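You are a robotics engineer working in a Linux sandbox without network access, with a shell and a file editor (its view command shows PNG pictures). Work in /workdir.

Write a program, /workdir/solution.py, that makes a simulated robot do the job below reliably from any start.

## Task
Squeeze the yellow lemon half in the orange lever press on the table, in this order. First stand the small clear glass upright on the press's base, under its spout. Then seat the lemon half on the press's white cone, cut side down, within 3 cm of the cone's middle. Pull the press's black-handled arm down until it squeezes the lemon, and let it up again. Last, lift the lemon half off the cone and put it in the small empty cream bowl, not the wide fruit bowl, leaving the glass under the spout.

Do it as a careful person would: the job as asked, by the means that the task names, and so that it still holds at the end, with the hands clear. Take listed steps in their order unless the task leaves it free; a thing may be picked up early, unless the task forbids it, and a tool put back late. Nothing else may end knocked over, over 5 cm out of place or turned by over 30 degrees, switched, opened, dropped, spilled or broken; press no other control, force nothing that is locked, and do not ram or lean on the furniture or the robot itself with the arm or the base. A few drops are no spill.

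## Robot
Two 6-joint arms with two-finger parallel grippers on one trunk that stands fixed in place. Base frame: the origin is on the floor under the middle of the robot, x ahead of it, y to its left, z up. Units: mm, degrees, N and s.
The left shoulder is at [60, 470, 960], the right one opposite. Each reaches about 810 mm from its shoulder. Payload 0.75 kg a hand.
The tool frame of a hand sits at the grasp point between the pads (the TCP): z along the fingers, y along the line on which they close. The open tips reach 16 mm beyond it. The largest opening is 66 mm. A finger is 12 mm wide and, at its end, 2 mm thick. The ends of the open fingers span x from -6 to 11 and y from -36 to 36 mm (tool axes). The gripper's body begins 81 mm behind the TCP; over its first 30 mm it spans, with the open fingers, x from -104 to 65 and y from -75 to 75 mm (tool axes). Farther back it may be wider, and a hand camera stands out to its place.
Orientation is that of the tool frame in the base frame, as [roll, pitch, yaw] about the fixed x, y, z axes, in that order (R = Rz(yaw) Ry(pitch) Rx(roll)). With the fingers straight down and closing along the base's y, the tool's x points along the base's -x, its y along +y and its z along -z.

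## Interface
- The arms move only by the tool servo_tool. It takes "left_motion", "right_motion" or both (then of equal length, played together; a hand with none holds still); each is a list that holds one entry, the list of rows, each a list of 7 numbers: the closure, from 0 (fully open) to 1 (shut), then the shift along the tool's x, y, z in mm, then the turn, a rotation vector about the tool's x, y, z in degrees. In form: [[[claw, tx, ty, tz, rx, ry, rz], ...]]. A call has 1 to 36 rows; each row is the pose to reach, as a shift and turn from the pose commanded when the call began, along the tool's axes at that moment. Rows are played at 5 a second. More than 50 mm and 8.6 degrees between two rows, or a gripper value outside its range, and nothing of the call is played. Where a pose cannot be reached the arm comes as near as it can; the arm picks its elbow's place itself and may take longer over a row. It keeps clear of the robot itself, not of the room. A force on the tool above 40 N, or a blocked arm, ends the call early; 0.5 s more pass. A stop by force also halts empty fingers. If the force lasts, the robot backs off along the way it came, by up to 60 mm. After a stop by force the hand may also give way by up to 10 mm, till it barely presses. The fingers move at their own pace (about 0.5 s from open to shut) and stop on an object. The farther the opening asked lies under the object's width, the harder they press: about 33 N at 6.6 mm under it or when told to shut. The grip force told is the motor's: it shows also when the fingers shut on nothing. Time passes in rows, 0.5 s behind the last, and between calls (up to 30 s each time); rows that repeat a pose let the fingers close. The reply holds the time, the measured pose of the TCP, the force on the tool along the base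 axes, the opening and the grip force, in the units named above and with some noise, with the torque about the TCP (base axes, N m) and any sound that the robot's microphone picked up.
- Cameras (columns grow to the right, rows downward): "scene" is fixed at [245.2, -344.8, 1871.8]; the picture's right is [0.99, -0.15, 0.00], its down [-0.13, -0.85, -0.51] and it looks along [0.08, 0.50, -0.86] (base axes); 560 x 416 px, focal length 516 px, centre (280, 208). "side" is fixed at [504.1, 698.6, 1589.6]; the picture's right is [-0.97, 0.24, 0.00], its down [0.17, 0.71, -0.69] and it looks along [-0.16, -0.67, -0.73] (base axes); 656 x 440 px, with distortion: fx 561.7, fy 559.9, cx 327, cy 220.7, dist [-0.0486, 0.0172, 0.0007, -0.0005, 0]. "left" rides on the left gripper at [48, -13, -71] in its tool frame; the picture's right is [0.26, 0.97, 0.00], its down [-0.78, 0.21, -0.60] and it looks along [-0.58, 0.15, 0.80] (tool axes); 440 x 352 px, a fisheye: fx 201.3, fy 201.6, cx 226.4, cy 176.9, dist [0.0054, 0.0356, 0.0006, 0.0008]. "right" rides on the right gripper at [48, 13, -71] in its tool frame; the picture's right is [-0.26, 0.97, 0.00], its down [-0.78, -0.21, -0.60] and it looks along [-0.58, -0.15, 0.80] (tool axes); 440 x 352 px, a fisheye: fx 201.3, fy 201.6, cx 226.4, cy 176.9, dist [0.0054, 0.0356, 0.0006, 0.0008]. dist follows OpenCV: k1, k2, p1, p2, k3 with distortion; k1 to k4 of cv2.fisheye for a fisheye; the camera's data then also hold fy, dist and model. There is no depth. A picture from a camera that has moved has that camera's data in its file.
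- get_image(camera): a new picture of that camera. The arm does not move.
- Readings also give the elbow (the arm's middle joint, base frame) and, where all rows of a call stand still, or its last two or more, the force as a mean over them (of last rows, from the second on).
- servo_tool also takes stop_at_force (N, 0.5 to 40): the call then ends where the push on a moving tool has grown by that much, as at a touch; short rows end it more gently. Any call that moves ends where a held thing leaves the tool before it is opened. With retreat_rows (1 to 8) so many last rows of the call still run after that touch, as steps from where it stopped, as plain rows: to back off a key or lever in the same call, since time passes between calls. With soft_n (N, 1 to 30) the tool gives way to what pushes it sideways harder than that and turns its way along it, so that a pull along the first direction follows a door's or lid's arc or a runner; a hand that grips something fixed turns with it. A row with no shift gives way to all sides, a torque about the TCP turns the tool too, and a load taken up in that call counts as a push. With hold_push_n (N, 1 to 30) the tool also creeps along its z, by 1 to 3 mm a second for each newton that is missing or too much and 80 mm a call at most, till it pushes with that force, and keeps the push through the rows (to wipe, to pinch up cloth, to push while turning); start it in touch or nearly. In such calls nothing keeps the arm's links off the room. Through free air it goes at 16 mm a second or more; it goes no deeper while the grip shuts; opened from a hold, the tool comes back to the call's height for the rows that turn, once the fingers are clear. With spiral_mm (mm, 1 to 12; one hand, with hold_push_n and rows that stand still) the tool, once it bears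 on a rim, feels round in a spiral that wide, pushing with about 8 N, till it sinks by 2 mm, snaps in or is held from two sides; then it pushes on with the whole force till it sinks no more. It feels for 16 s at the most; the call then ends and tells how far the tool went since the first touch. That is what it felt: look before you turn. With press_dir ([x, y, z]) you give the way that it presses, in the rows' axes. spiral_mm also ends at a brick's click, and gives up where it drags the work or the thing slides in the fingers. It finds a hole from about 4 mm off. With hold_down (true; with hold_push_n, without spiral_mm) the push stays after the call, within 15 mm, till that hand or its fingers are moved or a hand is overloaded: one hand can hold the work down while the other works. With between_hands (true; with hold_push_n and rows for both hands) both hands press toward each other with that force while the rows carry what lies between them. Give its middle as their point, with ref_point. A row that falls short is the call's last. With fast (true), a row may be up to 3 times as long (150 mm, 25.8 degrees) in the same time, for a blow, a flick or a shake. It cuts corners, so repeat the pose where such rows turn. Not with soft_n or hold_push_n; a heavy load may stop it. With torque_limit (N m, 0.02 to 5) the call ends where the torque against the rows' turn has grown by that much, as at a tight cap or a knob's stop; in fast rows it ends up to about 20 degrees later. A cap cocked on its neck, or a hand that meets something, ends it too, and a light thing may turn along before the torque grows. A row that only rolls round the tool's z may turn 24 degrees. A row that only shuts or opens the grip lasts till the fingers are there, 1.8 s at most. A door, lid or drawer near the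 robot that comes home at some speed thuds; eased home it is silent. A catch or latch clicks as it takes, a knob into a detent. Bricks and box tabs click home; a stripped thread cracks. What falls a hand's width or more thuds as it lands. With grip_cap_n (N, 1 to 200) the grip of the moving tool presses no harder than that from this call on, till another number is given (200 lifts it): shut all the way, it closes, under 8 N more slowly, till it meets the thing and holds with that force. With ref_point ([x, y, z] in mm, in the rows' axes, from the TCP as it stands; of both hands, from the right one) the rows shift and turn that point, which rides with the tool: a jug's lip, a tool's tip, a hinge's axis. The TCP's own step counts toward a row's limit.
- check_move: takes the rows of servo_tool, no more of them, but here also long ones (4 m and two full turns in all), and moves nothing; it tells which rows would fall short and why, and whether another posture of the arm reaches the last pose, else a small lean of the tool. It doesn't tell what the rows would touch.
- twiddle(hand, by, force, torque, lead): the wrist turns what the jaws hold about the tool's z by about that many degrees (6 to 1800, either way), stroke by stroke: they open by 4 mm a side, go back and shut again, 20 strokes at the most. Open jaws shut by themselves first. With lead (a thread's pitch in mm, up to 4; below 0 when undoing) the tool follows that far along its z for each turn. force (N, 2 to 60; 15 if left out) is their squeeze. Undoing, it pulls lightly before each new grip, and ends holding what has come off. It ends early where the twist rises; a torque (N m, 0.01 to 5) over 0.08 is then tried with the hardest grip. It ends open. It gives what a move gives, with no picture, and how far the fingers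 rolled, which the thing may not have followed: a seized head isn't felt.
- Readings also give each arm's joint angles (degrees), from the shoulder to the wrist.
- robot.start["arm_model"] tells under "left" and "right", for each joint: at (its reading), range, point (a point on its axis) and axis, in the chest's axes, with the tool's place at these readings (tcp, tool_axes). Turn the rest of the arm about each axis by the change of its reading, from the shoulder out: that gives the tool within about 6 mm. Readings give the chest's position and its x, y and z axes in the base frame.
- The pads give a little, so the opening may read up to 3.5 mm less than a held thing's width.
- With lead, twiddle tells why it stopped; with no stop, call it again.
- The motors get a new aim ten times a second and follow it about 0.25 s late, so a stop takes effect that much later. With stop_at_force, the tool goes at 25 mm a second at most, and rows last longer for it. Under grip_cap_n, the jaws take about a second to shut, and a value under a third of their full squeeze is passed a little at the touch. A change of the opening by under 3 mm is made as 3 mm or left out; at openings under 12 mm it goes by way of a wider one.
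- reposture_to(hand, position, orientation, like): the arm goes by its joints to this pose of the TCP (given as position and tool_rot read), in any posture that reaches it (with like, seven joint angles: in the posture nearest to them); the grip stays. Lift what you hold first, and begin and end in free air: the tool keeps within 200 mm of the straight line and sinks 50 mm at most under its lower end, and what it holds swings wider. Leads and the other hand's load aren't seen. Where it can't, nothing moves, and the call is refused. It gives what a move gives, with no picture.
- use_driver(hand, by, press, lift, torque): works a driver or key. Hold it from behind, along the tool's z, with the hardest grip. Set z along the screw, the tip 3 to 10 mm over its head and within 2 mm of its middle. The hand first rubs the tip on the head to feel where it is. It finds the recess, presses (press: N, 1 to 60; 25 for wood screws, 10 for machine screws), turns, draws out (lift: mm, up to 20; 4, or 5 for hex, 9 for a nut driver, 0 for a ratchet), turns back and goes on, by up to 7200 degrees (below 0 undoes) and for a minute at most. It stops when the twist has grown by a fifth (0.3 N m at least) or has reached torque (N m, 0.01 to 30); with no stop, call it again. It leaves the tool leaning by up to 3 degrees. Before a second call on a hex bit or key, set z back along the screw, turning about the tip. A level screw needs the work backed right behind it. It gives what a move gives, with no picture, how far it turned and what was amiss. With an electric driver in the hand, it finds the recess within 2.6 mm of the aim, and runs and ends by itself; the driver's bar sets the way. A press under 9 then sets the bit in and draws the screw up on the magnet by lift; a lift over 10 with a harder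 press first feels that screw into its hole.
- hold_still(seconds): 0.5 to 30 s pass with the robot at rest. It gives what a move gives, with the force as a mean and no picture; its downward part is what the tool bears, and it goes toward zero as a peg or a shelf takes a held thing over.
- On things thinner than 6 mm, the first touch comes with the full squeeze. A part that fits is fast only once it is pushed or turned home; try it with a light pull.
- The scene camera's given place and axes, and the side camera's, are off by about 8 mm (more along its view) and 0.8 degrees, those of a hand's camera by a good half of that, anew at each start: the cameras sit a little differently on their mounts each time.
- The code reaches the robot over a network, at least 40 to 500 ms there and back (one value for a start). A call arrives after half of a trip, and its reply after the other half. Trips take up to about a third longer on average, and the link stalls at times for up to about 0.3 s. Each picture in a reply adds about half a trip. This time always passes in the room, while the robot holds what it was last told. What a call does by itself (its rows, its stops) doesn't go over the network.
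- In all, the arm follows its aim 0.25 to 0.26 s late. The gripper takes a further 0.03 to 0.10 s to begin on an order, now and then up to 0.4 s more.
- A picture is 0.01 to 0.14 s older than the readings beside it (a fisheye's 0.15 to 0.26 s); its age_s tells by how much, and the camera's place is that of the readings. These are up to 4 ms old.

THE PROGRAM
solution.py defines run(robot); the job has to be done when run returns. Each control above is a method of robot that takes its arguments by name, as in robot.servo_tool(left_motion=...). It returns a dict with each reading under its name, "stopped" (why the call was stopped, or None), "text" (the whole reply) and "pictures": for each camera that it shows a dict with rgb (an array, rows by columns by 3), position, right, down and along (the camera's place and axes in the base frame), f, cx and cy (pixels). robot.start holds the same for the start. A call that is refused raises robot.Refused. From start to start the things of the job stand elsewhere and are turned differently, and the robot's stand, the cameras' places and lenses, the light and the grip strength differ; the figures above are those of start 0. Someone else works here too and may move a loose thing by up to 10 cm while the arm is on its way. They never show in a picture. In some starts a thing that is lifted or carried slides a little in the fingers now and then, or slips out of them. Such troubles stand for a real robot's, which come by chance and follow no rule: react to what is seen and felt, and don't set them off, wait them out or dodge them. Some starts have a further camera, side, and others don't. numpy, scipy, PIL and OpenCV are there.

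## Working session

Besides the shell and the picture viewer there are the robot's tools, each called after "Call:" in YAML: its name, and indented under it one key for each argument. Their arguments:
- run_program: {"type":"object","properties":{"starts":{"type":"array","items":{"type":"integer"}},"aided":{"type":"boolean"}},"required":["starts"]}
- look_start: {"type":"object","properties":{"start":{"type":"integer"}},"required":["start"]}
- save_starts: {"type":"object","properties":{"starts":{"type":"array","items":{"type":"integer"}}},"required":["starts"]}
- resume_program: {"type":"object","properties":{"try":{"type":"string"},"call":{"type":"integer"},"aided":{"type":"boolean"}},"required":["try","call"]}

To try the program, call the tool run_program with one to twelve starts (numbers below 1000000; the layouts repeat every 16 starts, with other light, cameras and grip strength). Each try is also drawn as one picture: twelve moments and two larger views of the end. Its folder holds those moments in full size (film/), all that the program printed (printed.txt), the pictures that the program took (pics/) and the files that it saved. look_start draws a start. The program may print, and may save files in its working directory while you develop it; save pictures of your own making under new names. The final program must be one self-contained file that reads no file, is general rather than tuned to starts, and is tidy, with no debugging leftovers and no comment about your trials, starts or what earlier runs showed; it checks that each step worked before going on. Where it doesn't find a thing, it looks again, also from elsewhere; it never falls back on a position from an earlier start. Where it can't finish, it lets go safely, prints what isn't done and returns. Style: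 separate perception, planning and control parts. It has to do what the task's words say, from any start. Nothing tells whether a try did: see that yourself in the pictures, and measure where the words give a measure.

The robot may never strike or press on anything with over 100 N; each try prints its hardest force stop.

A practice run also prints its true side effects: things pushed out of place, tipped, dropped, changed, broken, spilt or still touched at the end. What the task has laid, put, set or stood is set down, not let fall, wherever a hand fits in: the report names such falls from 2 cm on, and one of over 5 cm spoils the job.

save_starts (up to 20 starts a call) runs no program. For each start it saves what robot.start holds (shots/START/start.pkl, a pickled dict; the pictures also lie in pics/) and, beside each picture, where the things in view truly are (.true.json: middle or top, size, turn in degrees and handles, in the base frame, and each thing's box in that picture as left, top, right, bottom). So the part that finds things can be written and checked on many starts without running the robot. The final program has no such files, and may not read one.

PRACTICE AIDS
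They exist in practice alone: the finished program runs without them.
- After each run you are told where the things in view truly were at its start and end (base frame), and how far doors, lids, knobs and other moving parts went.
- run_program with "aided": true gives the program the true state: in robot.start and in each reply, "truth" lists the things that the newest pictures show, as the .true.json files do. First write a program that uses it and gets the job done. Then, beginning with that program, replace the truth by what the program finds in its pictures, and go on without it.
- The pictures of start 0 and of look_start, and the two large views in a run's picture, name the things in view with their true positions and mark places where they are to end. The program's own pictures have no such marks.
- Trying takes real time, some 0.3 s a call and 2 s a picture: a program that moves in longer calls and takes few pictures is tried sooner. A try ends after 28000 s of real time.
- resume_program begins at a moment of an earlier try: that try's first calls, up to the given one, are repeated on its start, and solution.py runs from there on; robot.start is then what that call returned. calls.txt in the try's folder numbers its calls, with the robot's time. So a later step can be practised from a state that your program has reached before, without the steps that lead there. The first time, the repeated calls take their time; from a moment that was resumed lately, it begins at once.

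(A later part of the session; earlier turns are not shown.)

```bash
cd /workdir; ls -la . src dev runs; cat src/a_head.py src/b_perc.py
```

```text
.:
total 44
drwxr-xr-x  9 agent agent 4096 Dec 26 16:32 .
drwxr-xr-x 22 root  root  4096 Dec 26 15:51 ..
drwxr-xr-x  2 agent agent 4096 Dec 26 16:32 dev
drwxr-xr-x  2 agent agent 4096 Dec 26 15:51 pics
drwxr-xr-x  8 agent agent 4096 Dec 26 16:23 runs
drwxr-xr-x 18 agent agent 4096 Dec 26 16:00 shots
-rw-r--r--  1 agent agent 3762 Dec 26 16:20 solution.py
drwxr-xr-x  2 agent agent 4096 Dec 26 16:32 src
drwxr-xr-x  3 agent agent 4096 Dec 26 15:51 start0
-rw-r--r--  1 agent agent  779 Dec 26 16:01 tools_sum.py
drwxr-xr-x  2 agent agent 4096 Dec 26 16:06 v

dev:
total 122136
drwxr-xr-x 2 agent agent      4096 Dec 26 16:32 .
drwxr-xr-x 9 agent agent      4096 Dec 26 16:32 ..
-rw-r--r-- 1 agent agent     22118 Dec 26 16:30 004_start1.fr
-rw-r--r-- 1 agent agent     22118 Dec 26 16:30 004_start13.fr
-rw-r--r-- 1 agent agent     22118 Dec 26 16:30 004_start24.fr
-rw-r--r-- 1 agent agent      2787 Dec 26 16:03 base.py
-rw-r--r-- 1 agent agent       896 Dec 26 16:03 e1.py
-rw-r--r-- 1 agent agent      1484 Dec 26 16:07 e2.py
-rw-r--r-- 1 agent agent       975 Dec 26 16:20 e3.py
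-rw-r--r-- 1 agent agent      3971 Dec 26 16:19 fing0.py
-rw-r--r-- 1 agent agent 124879231 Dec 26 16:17 fit0.pkl
-rw-r--r-- 1 agent agent      8893 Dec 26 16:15 fit0.py
-rw-r--r-- 1 agent agent      3201 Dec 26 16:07 geo.py
-rw-r--r-- 1 agent agent       236 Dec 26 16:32 load.py
-rw-r--r-- 1 agent agent       634 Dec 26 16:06 mont.py
-rw-r--r-- 1 agent agent     26296 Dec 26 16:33 sol_all.txt
-rw-r--r-- 1 agent agent       722 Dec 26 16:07 t1.py
-rw-r--r-- 1 agent agent       469 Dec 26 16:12 t2.py
-rw-r--r-- 1 agent agent       466 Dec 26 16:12 t3.py
-rw-r--r-- 1 agent agent      1020 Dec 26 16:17 t4.py
-rw-r--r-- 1 agent agent       795 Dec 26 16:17 t5.py
-rw-r--r-- 1 agent agent      2059 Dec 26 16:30 t6.py
-rw-r--r-- 1 agent agent       659 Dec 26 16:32 t7.py

runs:
total 32
drwxr-xr-x 8 agent agent 4096 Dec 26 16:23 .
drwxr-xr-x 9 agent agent 4096 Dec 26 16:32 ..
drwxr-xr-x 4 agent agent 4096 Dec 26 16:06 002_start3
drwxr-xr-x 4 agent agent 4096 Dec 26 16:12 003_start1
drwxr-xr-x 4 agent agent 4096 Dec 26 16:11 003_start9
drwxr-xr-x 4 agent agent 4096 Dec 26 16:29 004_start1
drwxr-xr-x 4 agent agent 4096 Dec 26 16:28 004_start13
drwxr-xr-x 4 agent agent 4096 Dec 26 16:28 004_start24

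src:
total 36
drwxr-xr-x 2 agent agent  4096 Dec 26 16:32 .
drwxr-xr-x 9 agent agent  4096 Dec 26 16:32 ..
-rw-r--r-- 1 agent agent  3048 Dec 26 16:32 a_head.py
-rw-r--r-- 1 agent agent 15794 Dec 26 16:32 b_perc.py
-rw-r--r-- 1 agent agent  7454 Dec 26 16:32 c_survey.py
"""Squeeze a lemon half in a lever press.

The file has four parts: the shapes of the things, perception, planning and control.
Lengths are in mm and angles in degrees.  The "world" is the base frame, anchored to the press:
whenever a hand's camera sees the press, it tells how far that hand lies from its readings.
"""
import copy
from dataclasses import dataclass, field

import cv2
import numpy as np
from scipy.ndimage import gaussian_filter, gaussian_filter1d, map_coordinates
from scipy.spatial.transform import Rotation

# ======================================================================================
# Shapes and geometry
# ======================================================================================

TABLE_Z = 745.0
UP = np.array([0.0, 0.0, 1.0])

# The press in its own frame: the origin is on the table under the cone, x points to the post.
PLATE_FRONT, PLATE_BACK, PLATE_SIDE, PLATE_TOP = -170.5, 71.0, 69.7, 15.0
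FUNNEL_RADIUS, FUNNEL_TOP = 72.0, 172.0
DISC_RADIUS, DISC_TOP, CONE_TOP = 40.3, 169.0, 192.0
POST_FRONT, POST_BACK, POST_SIDE, POST_TOP = 74.3, 90.7, 15.1, 227.0
STAND = np.array([-117.0, 0.0, PLATE_TOP])
PIVOT = np.array([82.0, 0.0, 231.0])
LEVER_REST = 17.5                      # lean of the raised lever from the vertical
HANDLE_AT, LEVER_LENGTH = 208.0, 241.0

GLASS_HEIGHT, GLASS_RIM, GLASS_FOOT = 90.0, 33.5, 24.0
LEMON_RADIUS, LEMON_HEIGHT = 30.4, 35.5
BOWL_RADIUS, BOWL_HEIGHT, BOWL_FLOOR = 59.4, 51.5, 10.0

FULL_OPENING = 66.0
TIP_REACH = 16.0


def unit(vector):
    return vector / np.linalg.norm(vector, axis=-1, keepdims=True)


def turn(rotation_vector):
    """Rotation matrix of a rotation vector in degrees."""
    return cv2.Rodrigues(np.radians(np.asarray(rotation_vector, float)))[0]


def turn_vector(matrix):
    return np.degrees(Rotation.from_matrix(matrix).as_rotvec())


def heading(azimuth):
    return np.array([np.cos(np.radians(azimuth)), np.sin(np.radians(azimuth)), 0.0])


def azimuth_of(vector):
    return np.degrees(np.arctan2(vector[1], vector[0]))


@dataclass
class Pose:
    position: np.ndarray
    axes: np.ndarray = field(default_factory=lambda: np.eye(3))

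    def outward(self, points):
        """From this frame to its parent."""
        return np.asarray(points, float) @ self.axes.T + self.position

    def inward(self, points):
        return (np.asarray(points, float) - self.position) @ self.axes

    def then(self, other):
        return Pose(self.outward(other.position), self.axes @ other.axes)

    def inverse(self):
        return Pose(-self.position @ self.axes, self.axes.T)

    def shifted(self, shift):
        return Pose(self.position + shift, self.axes)

    def nudged(self, nudge):
        """Shifted by nudge[:3] and turned about its own origin by nudge[3:], in parent axes."""
        return Pose(self.position + nudge[:3], turn(nudge[3:6]) @ self.axes)

    def toward(self, other, share):
        swing = turn_vector(other.axes @ self.axes.T)
        return self.nudged(share * np.r_[other.position - self.position, swing])


# ======================================================================================
# Perception: cameras, outlines and fitting
# ======================================================================================

ORANGE, WHITE, YELLOW, GREY, DARK = range(5)


class Camera:
    """A picture together with the lens and the pose that it was taken with."""

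    def __init__(self, picture):
        self.rgb = np.asarray(picture["rgb"]).astype(np.float32)
        left, _, right = np.linalg.svd(np.array([picture[k] for k in ("right", "down", "along")], float).T)
        self.pose = Pose(np.array(picture["position"], float), left @ right)
        self.focal = np.array([picture["f"], picture.get("fy", picture["f"])], float)
        self.centre = np.array([picture["cx"], picture["cy"]], float)
        self.fisheye = picture.get("model") == "fisheye"
        self.dist = np.r_[np.asarray(picture.get("dist", []), float), np.zeros(5)]
        red, green, blue = np.moveaxis(self.rgb, 2, 0)
        self.channels = np.stack([red - green, 0.5 * blue, 0.7 * (2 * green - red - blue),
                                  300 * (1 - (red - blue) / (red + blue + 20)), -self.rgb.max(2)])
        self.lit = cv2.blur(self.rgb.max(2), (3, 3)) > 24

    def at(self, pose):
        moved = copy.copy(self)
        moved.pose = pose
        return moved

    def project(self, points):
        x, y, z = np.moveaxis(self.pose.inward(points), -1, 0)
        k = self.dist
        if self.fisheye:
            radius = np.hypot(x, y) + 1e-9
            angle = np.minimum(np.arctan2(radius, z), 1.6)
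            scale = angle * np.polyval([k[3], k[2], k[1], k[0], 1.0], angle ** 2) / radius
            x, y = x * scale, y * scale
        else:
            x, y = np.clip(x / np.maximum(z, 1.0), -1.5, 1.5), np.clip(y / np.maximum(z, 1.0), -1.5, 1.5)
            square = x * x + y * y
            scale = np.polyval([k[4], k[1], k[0], 1.0], square)
            x, y = (x * scale + 2 * k[2] * x * y + k[3] * (square + 2 * x * x),
                    y * scale + 2 * k[3] * x * y + k[2] * (square + 2 * y * y))
        return np.stack([x, y], -1) * self.focal + self.centre

    def frames(self, pixels, margin=4):
        """Which pixels lie in the picture, and in the image circle of a fisheye."""
        height, width = self.lit.shape
        inside = np.all((pixels > margin) & (pixels < [width - 1 - margin, height - 1 - margin]), -1)
        if self.fisheye:
            inside &= np.linalg.norm((pixels - self.centre) / self.focal, axis=-1) < 1.08
        return inside

    def look_up(self, image, pixels):
        rows = np.clip(np.rint(pixels[..., 1]).astype(int), 0, image.shape[0] - 1)
        columns = np.clip(np.rint(pixels[..., 0]).astype(int), 0, image.shape[1] - 1)
        return image[rows, columns]


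@dataclass
class Outline:
    """Samples of a thing's visible edges; each sample's channel is higher inside than outside."""
    points: np.ndarray
    tangents: np.ndarray
    outwards: np.ndarray
    channels: np.ndarray
    shown: np.ndarray

    @staticmethod
    def join(parts):
        return Outline(*(np.concatenate([getattr(part, name) for part in parts])
                         for name in ("points", "tangents", "outwards", "channels", "shown")))

    def placed(self, pose):
        return Outline(pose.outward(self.points), self.tangents @ pose.axes.T,
                       self.outwards @ pose.axes.T, self.channels, self.shown.copy())


def straight_edge(start, end, count, outward, channel, shown=True):
    along = unit(np.subtract(end, start, dtype=float))
    return Outline(np.linspace(start, end, count), np.tile(along, (count, 1)),
                   np.tile(np.asarray(outward, float), (count, 1)), np.full(count, channel), np.full(count, shown))


def round_edge(radius, height, count, channel):
    radial = heading_ring(count)
    return Outline(radius * radial + height * UP, np.cross(UP, radial), radial,
                   np.full(count, channel), np.full(count, True))


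def heading_ring(count):
    angles = np.arange(count) * 2 * np.pi / count
    return np.c_[np.cos(angles), np.sin(angles), np.zeros(count)]


def cone_flanks(low, high, eye, count, channel):
    """The two silhouette lines of an upright cone between the circles (radius, height)."""
    radius = low[0] + (high[0] - low[0]) * (eye[2] - low[1]) / (high[1] - low[1])
    ratio = radius / (np.hypot(eye[0], eye[1]) + 1e-6)
    spread = np.degrees(np.arccos(np.clip(ratio, -1, 1)))
    sides = [heading(azimuth_of(eye) + sign * spread) for sign in (-1, 1)]
    return [straight_edge(low[0] * side + low[1] * UP, high[0] * side + high[1] * UP, count, side, channel,
                          abs(ratio) < 0.9) for side in sides]


def facing(outline, eye):
    """Positive where an edge's outward side is turned to the eye."""
    return np.sum(outline.outwards * unit(eye - outline.points), 1)


def press_outline(eye):
    """The press in its own frame, seen from eye."""
    top, side = PLATE_TOP - 1, PLATE_SIDE
    plate = Outline.join([
        straight_edge([PLATE_FRONT, 8 - side, top], [PLATE_FRONT, side - 8, top], 16, [-1, 0, 0], ORANGE),
        straight_edge([PLATE_FRONT + 8, -side, top], [PLATE_BACK - 8, -side, top], 22, [0, -1, 0], ORANGE),
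        straight_edge([PLATE_FRONT + 8, side, top], [PLATE_BACK - 8, side, top], 22, [0, 1, 0], ORANGE)])
    plate.shown = np.sum(plate.outwards * (eye - plate.points), 1) < 0.35 * (eye[2] - top)

    body = Outline.join(cone_flanks((60.2, 30.0), (56.4, 120.0), eye, 10, ORANGE))
    behind = body.points + (body.points - eye) * ((body.points[:, 2] - top) / np.maximum(
        eye[2] - body.points[:, 2], 1.0))[:, None]
    body.shown &= (np.abs(behind[:, 1]) > side) | (behind[:, 0] > PLATE_BACK)

    distance = np.hypot(eye[0], eye[1])
    band = round_edge(63.3, 150.7, 40, ORANGE)
    band.shown = ((band.outwards @ eye > 0.5 * distance) & (np.abs(band.points[:, 1]) > 14)
                  & (eye[2] - 151 < 1.2 * (distance - 66)))
    band.outwards[:] = UP

    disc = round_edge(DISC_RADIUS, DISC_TOP, 40, WHITE)
    slope = (eye[2] - DISC_TOP) / (distance + 1e-6)
    disc.shown = (slope > 0.2) & ((disc.outwards @ eye > -0.3 * distance) | (slope > 0.7))

    post = []
    for sign in (-1, 1):
        x = POST_BACK if sign * eye[1] > POST_SIDE else POST_FRONT
        outward = [1 if x == POST_BACK else -1 if -sign * eye[1] > POST_SIDE else 0, sign, 0]
        post.append(straight_edge([x, sign * POST_SIDE, 180], [x, sign * POST_SIDE, POST_TOP - 7], 8, outward, ORANGE))

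    rest = Outline.join([plate, body, band] + post)
    rest.shown &= ~behind_press(rest.points, eye)
    return Outline.join([rest, disc])


def behind_press(points, eye):
    """Which points (in the press's frame) its round body hides from eye."""
    ray = points[:, None] + np.linspace(0.01, 0.9, 40)[None, :, None] * (eye - points)[:, None]
    radius = np.interp(ray[..., 2], [14, 15, 125, 151, FUNNEL_TOP, FUNNEL_TOP + 1], [0, 54, 54, 61, 71, 0])
    return np.any(np.hypot(ray[..., 0], ray[..., 1]) < radius, 1)


def glass_outline(eye):
    foot, rim = round_edge(GLASS_FOOT, 1.0, 28, GREY), round_edge(GLASS_RIM, GLASS_HEIGHT, 28, GREY)
    foot.shown, rim.shown = facing(foot, eye) > 0.12, facing(rim, eye) < 0.05
    return Outline.join(cone_flanks((GLASS_FOOT + 0.5, 5.0), (GLASS_RIM, GLASS_HEIGHT), eye, 12, GREY) + [foot, rim])


def lemon_outline(eye):
    """Half an ellipsoid standing on its cut face."""
    size = np.array([LEMON_RADIUS, LEMON_RADIUS, LEMON_HEIGHT])
    distance = np.linalg.norm(eye / size)
    toward = eye / size / distance
    across = unit(np.cross(toward, UP) + 1e-9)
    angles = np.arange(36)[:, None] * 2 * np.pi / 36
    radial = across * np.cos(angles) + np.cross(across, toward) * np.sin(angles)
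    normals = toward / distance + np.sqrt(max(1 - distance ** -2, 0.0)) * radial
    dome = Outline(normals * size, np.cross(toward, radial), normals, np.full(36, YELLOW), normals[:, 2] > 0.05)
    cut = round_edge(LEMON_RADIUS, 0.5, 36, YELLOW)
    cut.shown = facing(cut, eye) > 0.08
    cut.outwards = cut.outwards * np.sign(eye[2]) - UP
    cut.shown &= eye[2] > 0
    return Outline.join([dome, cut])


def bowl_outline(eye):
    rim = round_edge(BOWL_RADIUS, BOWL_HEIGHT, 48, WHITE)
    rim.shown = facing(rim, eye) < 0.35
    return rim


def finger_outline(opening):
    """The edges of both fingertips in the tool's frame."""
    edges = []
    for sign in (-1, 1):
        mirror, gap = np.array([1.0, sign, 1.0]), np.array([0.0, opening / 2, 0.0])
        for start, end, count, outward in (([5.0, 0, 16], [-2.0, 0, 16], 5, [0, 0, 1]),
                                           ([-4.0, 0, 13.6], [-6.2, 0, -8], 10, [-1, -1, 0]),
                                           ([7.5, 2.3, 12.9], [11.5, 19.5, -15], 12, [1, 1, 1])):
            edges.append(straight_edge((start + gap) * mirror, (end + gap) * mirror, count, outward * mirror, DARK))
    return Outline.join(edges)


def behind_fingers(points, eye, opening):
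    """Which points (in the tool's frame) the fingers hide from eye."""
    length = np.linalg.norm(points - eye, axis=1)[:, None]
    steps = np.minimum(np.arange(20.0, 125.0, 3.0), length)
    x, y, z = np.moveaxis(eye + steps[..., None] * unit(points - eye)[:, None], -1, 0)
    back, out = TIP_REACH + 1.5 - z, np.abs(y) - opening / 2
    return np.any((back > 0) & (out > -1.5) & (out < np.minimum(3 + 0.62 * back, 40))
                  & (x > -6 - 0.15 * back) & (x < 9 + 0.2 * back), 1)


def behind_ball(points, eye, centre, radius):
    rays = unit(points - eye)
    along = np.clip(rays @ (centre - eye), 0, np.linalg.norm(points - eye, axis=1))
    return np.linalg.norm(eye + along[:, None] * rays - centre, axis=1) < radius


@dataclass
class Fit:
    values: np.ndarray          # the fitted unknowns
    spread: np.ndarray          # their standard deviations
    shown: np.ndarray           # per sample: should be visible
    matched: np.ndarray         # per sample: lies on an edge of the picture
    score: float

    def agrees(self, least, share, part=slice(None)):
        count = self.matched[part].sum()
        return count >= least and count >= share * self.shown[part].sum()


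class EdgeFitter:
    """Finds the unknowns that lay a model's outline on the edges of a picture.

    scene(values) gives the camera and the outline; the unknowns are expected near zero, within spread.
    hidden(camera, outline) marks samples that other things cover.
    """

    def __init__(self, scene, spread, hidden=None):
        self.scene, self.prior, self.hidden = scene, np.asarray(spread, float), hidden

    def _linearise(self, values):
        camera, outline = self.scene(values)
        pixels = camera.project(outline.points)
        along = camera.project(outline.points + outline.tangents) - pixels
        normals = unit(np.c_[-along[:, 1], along[:, 0]] + 1e-9)
        normals *= np.sign(np.sum(normals * (camera.project(outline.points + outline.outwards) - pixels), 1))[:, None]
        shown = outline.shown & camera.frames(pixels)
        if self.hidden is not None:
            shown &= ~self.hidden(camera, outline)
        slopes = []
        for step in 0.05 * np.eye(len(values)):
            moved_camera, moved_outline = self.scene(values + step)
            slopes.append((moved_camera.project(moved_outline.points) - pixels) / 0.05)
        return camera, outline.channels, pixels, normals, shown, np.stack(slopes, -1)

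    def _guesses(self, count, tries):
        """The most promising, distinct starting values out of many drawn from the prior."""
        camera, channels, pixels, normals, shown, slopes = self._linearise(np.zeros(len(self.prior)))
        if shown.sum() < 6:
            return []
        channels, pixels, normals, slopes = channels[shown], pixels[shown], normals[shown], slopes[shown]
        down, right = np.gradient(gaussian_filter(camera.channels, (0, 2.2, 2.2)), axis=(1, 2))
        draws = np.random.default_rng(0).normal(size=(tries, len(self.prior))) * np.linspace(0, 1.5, tries)[:, None] ** 0.5
        moves = np.einsum("nij,kj->kni", slopes, draws * self.prior)
        rows = np.clip(np.rint(pixels[:, 1] + moves[..., 1]).astype(int), 0, down.shape[1] - 1)
        columns = np.clip(np.rint(pixels[:, 0] + moves[..., 0]).astype(int), 0, down.shape[2] - 1)
        drop = -(right[channels, rows, columns] * normals[:, 0] + down[channels, rows, columns] * normals[:, 1])
        drop[(channels == GREY) & ~camera.lit[rows, columns]] = 0
        merit = np.clip(drop, -2, 6).sum(1) - np.sum(draws ** 2, 1)
        guesses = []
        while len(guesses) < count and np.isfinite(merit.max()):
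            best = merit.argmax()
            guesses.append(draws[best] * self.prior)
            merit[np.abs(np.sum((moves - moves[best]) * normals, 2)).mean(1) < 2.5] = -np.inf
        return guesses

    @staticmethod
    def _edges(camera, channels, pixels, normals, reach):
        """How far along its normal each sample finds an edge, and whether it finds one."""
        offsets = np.arange(-reach - 2, reach + 2.1, 0.5)
        line = pixels[:, None] + offsets[None, :, None] * normals[:, None]
        sideways = np.c_[-normals[:, 1], normals[:, 0]][:, None]
        layers = np.repeat(channels[:, None], len(offsets), 1)
        profile = np.mean([map_coordinates(camera.channels, [layers, spot[..., 1], spot[..., 0]], order=1, mode="nearest")
                           for spot in (line - 1.3 * sideways, line, line + 1.3 * sideways)], 0)
        drop = -2 * gaussian_filter1d(profile, 1.6, axis=1, order=1)
        peaks = (drop[:, 4:-4] >= drop[:, 3:-5]) & (drop[:, 4:-4] >= drop[:, 5:-3])
        nearness = np.exp(-0.5 * (offsets[4:-4] / reach) ** 2)
        best = np.argmax(peaks * np.sqrt(np.maximum(drop[:, 4:-4], 0)) * nearness, 1) + 4
        before, peak, after = (drop[np.arange(len(best)), best + k] for k in (-1, 0, 1))
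        offset = offsets[best] + 0.5 * np.clip(0.5 * (before - after) / (before - 2 * peak + after - 1e-6), -1, 1)
        found = (peak > 4) & (peak >= before) & (peak >= after)
        inner = camera.look_up(camera.lit, pixels + (offset - 2)[:, None] * normals)
        return offset, found & (inner | (channels == DARK))

    def _refine(self, values):
        for reach in (7.0, 4.5, 3.0, 2.0, 2.0):
            camera, channels, pixels, normals, shown, slopes = self._linearise(values)
            offset, found = self._edges(camera, channels, pixels, normals, reach)
            design = np.einsum("ni,nij->nj", normals, slopes)
            noise = np.where(channels == GREY, 2.0, 1.0)
            step = np.zeros(len(values))
            for _ in range(5):
                miss = (offset - design @ step) / noise
                weight = (shown & found) / (1 + (miss / (0.3 * reach)) ** 2) / noise ** 2
                information = design.T @ (weight[:, None] * design) + np.diag(self.prior ** -2)
                step = np.linalg.solve(information, design.T @ (weight * offset) - values / self.prior ** 2)
            values = values + step
        matched = shown & found & (np.abs(offset - design @ step) < 0.5 + 0.6 * noise)
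        score = matched.sum() - 0.5 * (shown & ~matched).sum() - 0.5 * np.sum((values / self.prior) ** 2)
        return Fit(values, np.sqrt(np.diag(np.linalg.inv(information))), shown, matched, score)

    def solve(self, guesses=3, tries=2500):
        starts = [np.zeros(len(self.prior))] + self._guesses(guesses, tries)
        return max((self._refine(values) for values in starts), key=lambda fit: fit.score)


def outline_at(shape, pose, camera):
    """The outline of a shape that stands at pose, as the camera sees it."""
    return shape(pose.inward(camera.pose.position)).placed(pose)
```

```bash
cd /workdir; cat src/c_survey.py; cat dev/load.py dev/geo.py dev/base.py dev/t6.py dev/t7.py
```

```text
# ======================================================================================
# Perception: finding the things in a whole picture
# ======================================================================================

class Survey:
    """Searches one picture for the things, on level grids laid over the robot's reach."""

    CELL = 3.0
    XS, YS = np.arange(150.0, 900.0, CELL), np.arange(-650.0, 850.0, CELL)

    def __init__(self, camera, hidden=None):
        self.camera, self.hidden = camera, hidden
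        self.grid = np.stack(np.meshgrid(self.XS, self.YS, indexing="ij"), -1)
        colour, seen = self._level(0.0)
        red, green, blue = np.moveaxis(colour, 2, 0)
        saturation = (red - blue) / (red + blue + 20)
        warm = seen & (red > 45) & (saturation > 0.33) & (red - green > 0.35 * (red - blue)) & (green > blue)
        count, labels, stats, _ = cv2.connectedComponentsWithStats(self._opened(warm, 9).astype(np.uint8))
        self.table = np.zeros(seen.shape, bool)
        self.wood = np.array([140.0, 85.0, 40.0])
        if count > 1:
            areas = stats[1:, cv2.CC_STAT_AREA]
            top = np.isin(labels, 1 + np.flatnonzero(areas > 0.2 * areas.max()))
            hull = cv2.convexHull(np.argwhere(top)[:, ::-1].astype(np.int32))
            self.table = cv2.fillConvexPoly(np.zeros(seen.shape, np.uint8), hull, 1).astype(bool)
            self.wood = np.median(colour[top], 0)

    def _level(self, height):
        """The picture as it falls on the level plane at height above the table."""
        points = np.concatenate([self.grid, np.full(self.grid.shape[:2] + (1,), TABLE_Z + height)], -1)
        pixels = self.camera.project(points).astype(np.float32)
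        seen = self.camera.frames(pixels, 1) & (self.camera.pose.inward(points)[..., 2] > 0)
        colour = cv2.remap(self.camera.rgb, pixels[..., 0], pixels[..., 1], cv2.INTER_LINEAR)
        return cv2.GaussianBlur(colour, (0, 0), 0.7), seen

    def _kernel(self, outer, inner=0.0):
        reach = int(outer / self.CELL)
        radius = np.hypot(*np.mgrid[-reach:reach + 1, -reach:reach + 1]) * self.CELL
        return ((radius <= outer) & (radius >= inner)).astype(np.uint8)

    def _opened(self, mask, radius):
        return cv2.morphologyEx(mask.astype(np.uint8), cv2.MORPH_OPEN, self._kernel(radius)).astype(bool)

    def _share(self, mask, outer, inner=0.0):
        kernel = self._kernel(outer, inner).astype(np.float32)
        return cv2.filter2D(mask.astype(np.float32), -1, kernel / kernel.sum(), borderType=cv2.BORDER_CONSTANT)

    def _peaks(self, merit, least, count=3):
        """Places on or right beside the table where merit peaks, the best first."""
        merit = np.where(self._share(self.table, 30) > 0.15, cv2.GaussianBlur(merit, (0, 0), 1.0), -1.0)
        places = []
        while len(places) < count and merit.max() > least:
            place = self.grid[np.unravel_index(merit.argmax(), merit.shape)]
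            places.append(np.r_[place, TABLE_Z])
            merit[np.linalg.norm(self.grid - place, axis=-1) < 45] = -1.0
        return places

    def _pale(self, height):
        colour, seen = self._level(height)
        red, green, blue = np.moveaxis(colour, 2, 0)
        return seen & (green > 0.8 * red) & (blue > 0.45 * red) & (green < 1.12 * red) & (green > 0.9 * self.wood[1])

    def _orange(self, height):
        colour, seen = self._level(height)
        return seen & (colour[..., 0] - colour[..., 1] > 1.45 * (self.wood[0] - self.wood[1]))

    def _fitted(self, shape, pose, spread):
        """The pose of an upright thing, slid and turned until its outline fits the picture."""
        def moved(values):
            return pose.nudged(np.r_[values[:2], 0, 0, 0, values[2]])
        fit = EdgeFitter(lambda values: (self.camera, outline_at(shape, moved(values), self.camera)),
                         spread, self.hidden).solve(guesses=1, tries=400)
        return moved(fit.values), fit

    def press(self):
        """The white cone in its dark funnel, with the orange plate on one side."""
        pale = self._pale(DISC_TOP)
        bright = self._level(DISC_TOP)[0][..., 2]
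        merit = self._share(pale, 36) * np.clip(1 - self._share(bright, 58, 46) / (self._share(bright, 36) + 1), 0, 1)
        plate = self._share(self._orange(PLATE_TOP), 45)
        best = None
        for place in self._peaks(merit, 0.15):
            spots = np.rint((place[:2] + STAND[0] * heading_ring(90)[:, :2] - self.grid[0, 0]) / self.CELL).astype(int)
            cover = plate[tuple(np.clip(spots, 0, np.array(plate.shape) - 1).T)]
            yaw = 4.0 * gaussian_filter1d(cover, 2, mode="wrap").argmax()
            for lean in (-12, 0, 12):
                pose, fit = self._fitted(press_outline, Pose(place, turn((yaw + lean) * UP)), [5, 5, 8])
                if fit.agrees(35, 0.4) and (best is None or fit.score > best[0]):
                    best = fit.score, pose

    def lemon(self, height=0.0):
        """A round, evenly yellow patch of the lemon's size; height is that of what it lies on."""
        colour, seen = self._level(height + LEMON_HEIGHT / 3)
        red, green, blue = np.moveaxis(colour, 2, 0)
        yellow = seen & (green > 0.76 * red) & (green < 1.12 * red) & (blue < 0.5 * green) & (green > 45)
        places = self._peaks(self._share(yellow, 27) - self._share(yellow, 54, 42), 0.5, 1)
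        return places[0] + height * UP if places else None

    def bowl(self):
        """A pale disc of the small bowl's size; the fruit bowl is pale beyond that size too."""
        pale = self._pale(BOWL_HEIGHT)
        merit = self._share(pale, 56, 34) - self._share(pale, 82, 68)
        for place in self._peaks(merit, 0.45):
            pose, fit = self._fitted(bowl_outline, Pose(place), [6, 6, 0.01])
            if fit.agrees(18, 0.55):
                return pose.position
        return None

    def glasses(self):
        """Places where the wood's colour is veiled in grey over a glass's height, the likeliest first."""
        wood = (self.wood[0] - self.wood[2]) / (self.wood[0] + self.wood[2] + 20)
        inside, around = [], []
        for height, radius in ((5, 22), (45, 26), (85, 30)):
            colour, seen = self._level(height)
            red, green, blue = np.moveaxis(colour, 2, 0)
            saturation = (red - blue) / (red + blue + 20) / wood
            brightness = green / self.wood[1]
            veiled = (seen & (saturation > 0.2) & (red - green > 0.4 * (red - blue)) & (red - green < 0.8 * (red - blue))
                      & (brightness > 0.35) & (brightness < 1.45))
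            veil = veiled * np.clip((0.9 - saturation) / 0.15, 0, 1)
            inside.append(self._share(veil, radius))
            around.append(self._share(veil, 70, 52))
        merit = np.mean(inside, 0) - np.mean(around, 0)
        return self._peaks(merit * (self._share(self.table, 40) > 0.8), 0.25)

    def clutter(self):
        """Level places of whatever is not bare wood, as far as it may stand up from the table."""
        colour, seen = self._level(20.0)
        red, green, blue = np.moveaxis(colour, 2, 0)
        other = seen & self.table & ((red - green < 0.38 * (red - blue)) | (blue > 0.8 * red)) & (colour.max(2) > 50)
        other = self._opened(cv2.morphologyEx(other.astype(np.uint8), cv2.MORPH_CLOSE, self._kernel(6)), 9)
        return self.grid[::3, ::3][other[::3, ::3]]


import glob, sys, types
src=''.join(open(f).read() for f in sorted(glob.glob('/workdir/src/*.py')))
M=types.ModuleType('M'); sys.modules['M']=M; exec(compile(src,'sol','exec'),M.__dict__)
open('/workdir/dev/sol_all.txt','w').write(src)
import numpy as np, cv2, pickle, json, glob
from scipy.spatial.transform import Rotation as Rot
np.set_printoptions(precision=1, suppress=True, linewidth=200)
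class Cam:
    def __init__(s, pic):
        s.rgb=pic['rgb']; s.p=np.array(pic['position'],float)
        R=np.array([pic['right'],pic['down'],pic['along']],float).T
        u,_,vt=np.linalg.svd(R); s.R=u@vt
        s.fx=pic['f']; s.fy=pic.get('fy',pic['f']); s.cx=pic['cx']; s.cy=pic['cy']; s.model=pic.get('model'); s.d=np.array(pic.get('dist',[0]*5),float)
    def proj(s,P):
        q=(np.asarray(P,float)-s.p)@s.R
        if s.model=='fisheye':
            r=np.hypot(q[...,0],q[...,1])+1e-9; t=np.arctan2(r,q[...,2]); t2=t*t; k=s.d
            m=t*(1+t2*(k[0]+t2*(k[1]+t2*(k[2]+t2*k[3]))))/r
            x,y=q[...,0]*m,q[...,1]*m
        else:
            x,y=q[...,0]/q[...,2],q[...,1]/q[...,2]; k=s.d; r2=x*x+y*y; m=1+r2*(k[0]+r2*(k[1]+r2*k[4]))
            x,y=x*m+2*k[2]*x*y+k[3]*(r2+2*x*x), y*m+k[2]*(r2+2*y*y)+2*k[3]*x*y
        return np.stack([s.fx*x+s.cx,s.fy*y+s.cy],-1)
    def ray(s,uv):
        uv=np.asarray(uv,float); x=(uv[...,0]-s.cx)/s.fx; y=(uv[...,1]-s.cy)/s.fy; k=s.d
        if s.model=='fisheye':
            rd=np.hypot(x,y)+1e-9; t=rd.copy()
            for _ in range(20):
                t2=t*t; t=0.5*t+0.5*rd/(1+t2*(k[0]+t2*(k[1]+t2*(k[2]+t2*k[3]))))
            q=np.stack([x/rd*np.sin(t),y/rd*np.sin(t),np.cos(t)],-1)
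        else:
            a,b=x.copy(),y.copy()
            for _ in range(10):
                r2=a*a+b*b; m=1+r2*(k[0]+r2*(k[1]+r2*k[4]))
                a,b=(x-2*k[2]*a*b-k[3]*(r2+2*a*a))/m,(y-k[2]*(r2+2*b*b)-2*k[3]*a*b)/m
            q=np.stack([a,b,np.ones_like(a)],-1); q/=np.linalg.norm(q,axis=-1,keepdims=True)
        return q@s.R.T
    def onz(s,uv,z):
        d=s.ray(uv); return s.p+d*((z-s.p[2])/d[...,2])[...,None]
def circ(c,r,z,n=48):
    a=np.linspace(0,2*np.pi,n+1); return np.c_[c[0]+r*np.cos(a),c[1]+r*np.sin(a),np.full(n+1,z,float)]
def seg(a,b,n=12): return np.linspace(a,b,n)
def press_truth(T):
    pv=np.array(T['citrus press arm']['pivot'][:2]); st=np.array(T['juice spout stand']['top'][:2])
    u=(pv-st)/np.linalg.norm(pv-st); return (pv-82*u+st+117*u)/2, np.arctan2(u[1],u[0])
def toW(P,c,a):
    P=np.asarray(P,float); R=Rot.from_euler('z',a).as_matrix(); return P@R.T+[c[0],c[1],0]
def start(s):
    st=pickle.load(open(f'/workdir/shots/{s}/start.pkl','rb')); T={}
    for f in glob.glob(f'/workdir/shots/{s}/pics/*.true.json'):
        for t in json.load(open(f))['things']: T[t['name']]=t
    return st,T
def draw(cam,curves,k=2,col=(0,255,255),img=None):
    if img is None: img=cv2.resize(cam.rgb,None,fx=k,fy=k,interpolation=cv2.INTER_CUBIC)
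    for c in curves:
        uv=(cam.proj(c)+0.5)*k-0.5
        if np.abs(uv).max()<1e4: cv2.polylines(img,[np.round(uv*16).astype(np.int32)],False,col,1,cv2.LINE_AA,4)
    return img
def tile(ims,cols,out):
    H=max(i.shape[0] for i in ims); W=max(i.shape[1] for i in ims); rows=(len(ims)+cols-1)//cols
    m=np.zeros((H*rows,W*cols,3),np.uint8)
    for k,i in enumerate(ims): m[k//cols*H:k//cols*H+i.shape[0],k%cols*W:k%cols*W+i.shape[1]]=i if i.ndim==3 else i[...,None]
    cv2.imwrite(out,m[...,::-1])
import numpy as np, pickle, time
from scipy.spatial.transform import Rotation as Rot
np.set_printoptions(precision=1, suppress=True, linewidth=200)
def rpy2R(r): return Rot.from_euler('xyz', r, degrees=True).as_matrix()
def toolR(az, tilt, roll=0):
    return Rot.from_euler('ZY', [az, -tilt], degrees=True).as_matrix() @ np.diag([-1., 1, -1]) @ Rot.from_euler('z', roll, degrees=True).as_matrix()
class H:
    def __init__(s, robot):
        s.r = robot; s.last = robot.start; s.claw = {'left': 0., 'right': 0.}; s.log = []; s.truth = {}
        s.upd(robot.start)
    def upd(s, rep):
        if 'left_position' in rep: s.last = rep
        tr = rep.get('truth')
        if tr:
            for t in (tr['things'] if isinstance(tr, dict) else tr): s.truth[t['name']] = t
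        return rep
    def pose(s, h):
        return np.array(s.last[h + '_position'], float), rpy2R(s.last[h + '_tool_rot'])
    def show(s, h, tag, p=None, R=None):
        q, Q = s.pose(h); l = s.last
        e = '' if p is None else f'err {q-p} rot {np.degrees(Rot.from_matrix(Q@R.T).as_rotvec())}'
        print(f"{tag}: t={l['clock']} p={q} {e} F={l[h+'_wrist_force']} w={l[h+'_grip_width']} gf={l[h+'_grip_force']} J={l[h+'_joint angles']} stop={l['stopped']}")
    def path(s, h, poses, claw=None, step=30., turn=6., hold=0, **kw):
        if claw is not None: s.claw[h] = claw
        p0, R0 = s.pose(h); rows = []; a, A = p0, R0
        for b, B in poses:
            b = np.array(b, float); rv = Rot.from_matrix(A.T @ B).as_rotvec()
            n = max(1, int(np.ceil(max(np.linalg.norm(b - a) / step, np.degrees(np.linalg.norm(rv)) / turn))))
            for k in range(1, n + 1):
                f = k / n; P = a + f * (b - a); Q = A @ Rot.from_rotvec(rv * f).as_matrix()
                rows.append([s.claw[h], *(R0.T @ (P - p0)), *np.degrees(Rot.from_matrix(R0.T @ Q).as_rotvec())])
            a, A = b, B
        rows += [rows[-1]] * hold
        assert len(rows) <= 36, len(rows)
        return s.upd(s.r.servo_tool(**{h + '_motion': [[[float(x) for x in r] for r in rows]]}, **kw))
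    def go(s, h, p, R, tag='go', fix=1, **kw):
        p = np.array(p, float)
        s.path(h, [(p, R)], **kw); s.show(h, tag, p, R)
        for i in range(fix):
            s.path(h, [(p, R)]); s.show(h, tag + '+', p, R)
    def grip(s, h, c, n=4, **kw):
        s.claw[h] = c
        s.upd(s.r.servo_tool(**{h + '_motion': [[[c, 0, 0, 0, 0, 0, 0]] * n]}, **kw)); s.show(h, 'grip')
    def snap(s, cam, tag=''):
        rep = s.upd(s.r.get_image(camera=cam))
        s.log.append(dict(tag=tag, cam=cam, pic=rep['pictures'][cam], read={k: v for k, v in s.last.items() if k not in ('pictures', 'text', 'truth')}, truth=dict(s.truth)))
        return rep
    def save(s): pickle.dump(s.log, open('log.pkl', 'wb'))
from geo import *
from scipy.optimize import least_squares
from PIL import Image, ImageDraw
def fk(m,q):
    R=np.eye(3); t=np.zeros(3)
    for j in (0,1,3,4,5,6):
        a=np.array(m['axis'][j]); a/=np.linalg.norm(a); p=np.array(m['point'][j]); Q=Rot.from_rotvec(a*np.radians(q[j]-m['at'][j])).as_matrix()
        t=t+R@(p-Q@p); R=R@Q
    return R@m['tcp']+t+[0,0,960],R@np.array(m['tool_axes']).T
J=[0,1,3,4,5,6]
def ik(m,p,R,q0):
    def f(x):
        q=np.zeros(7); q[J]=x; a,A=fk(m,q); return np.r_[a-p,200*Rot.from_matrix(A@R.T).as_rotvec()]
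    q=np.zeros(7); q[J]=least_squares(f,np.array(q0)[J],method='lm').x; return q
pl=[]
for run in ('004_start1','004_start13','004_start24'):
    st,rec=pickle.load(open(f'../runs/{run}/rec.pkl','rb')); m=st['arm_model']['left']
    p=np.array([300,470,1160.]); R=np.diag([-1.,1,-1]); O=[];D=[];Qs=[];E=[];prev=np.array(st['left_joint angles'])
    for k,r in rec:
        row=k['left_motion'][0][-1]; p=p+R@row[1:4]; R=R@Rot.from_rotvec(np.radians(row[4:])).as_matrix()
        qm=np.array(r['left_joint angles']); pm=np.array(r['left_position']); Rm=Rot.from_euler('xyz',r['left_tool_rot'],degrees=True).as_matrix()
        qi=ik(m,pm,Rm,qm); E.append(fk(m,qm)[0]-pm); qc=ik(m,p,R,qm); O.append((qc-qi)[J]); D.append((qi-prev)[J]); prev=qi; Qs.append(qm[J])
    O=np.array(O);D=np.array(D); print(run,'fk err',np.abs(E).max(0),np.std(E,0))
    for j in range(6): print(j,'up',np.percentile(O[D[:,j]>0.5,j],[10,50,90]).round(2).tolist(),'down',np.percentile(O[D[:,j]<-0.5,j],[10,50,90]).round(2).tolist())
    pl.append((O,D)); pickle.dump((O,D,Qs),open(f'{run}.fr','wb'))
im=Image.new('RGB',(1500,1000),'white'); d=ImageDraw.Draw(im)
for i,(O,D) in enumerate(pl[:2]):
    for j in range(6):
        x0,y0=(j%3)*500+250,(j//3)*250+125+500*i; d.line([x0-240,y0,x0+240,y0],'gray'); d.line([x0,y0-120,x0,y0+120],'gray')
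        for k in range(len(O)): x=x0+np.clip(D[k,j],-3,3)*75; y=y0-O[k,j]*50; d.ellipse([x-2,y-2,x+2,y+2],['red','green','blue','black','orange','purple','cyan'][k//18])
im.save('../v/m.png')
from geo import start, press_truth, tile
import numpy as np, sys, time
from load import M
for s in map(int,sys.argv[2:]):
    st,T=start(s); t=time.time(); S=M.Survey(M.Camera(st['pictures'][sys.argv[1]])); c,a=press_truth(T)
    p=S.press(); off=np.zeros(2) if p is None else p.position[:2]-c
    f=lambda q,n: None if q is None else (q[:2]-off-T[n]['centre'][:2]).round().astype(int).tolist()
    print(s,'press',None if p is None else (off.round().tolist(),round(float(M.azimuth_of(p.axes[:,0])-np.degrees(a)),1)),'lemon',f(S.lemon(),'lemon half'),'bowl',f(S.bowl(),'dessert bowl'),'glass',[f(g,'juice glass') for g in S.glasses()],round(time.time()-t,1))
```

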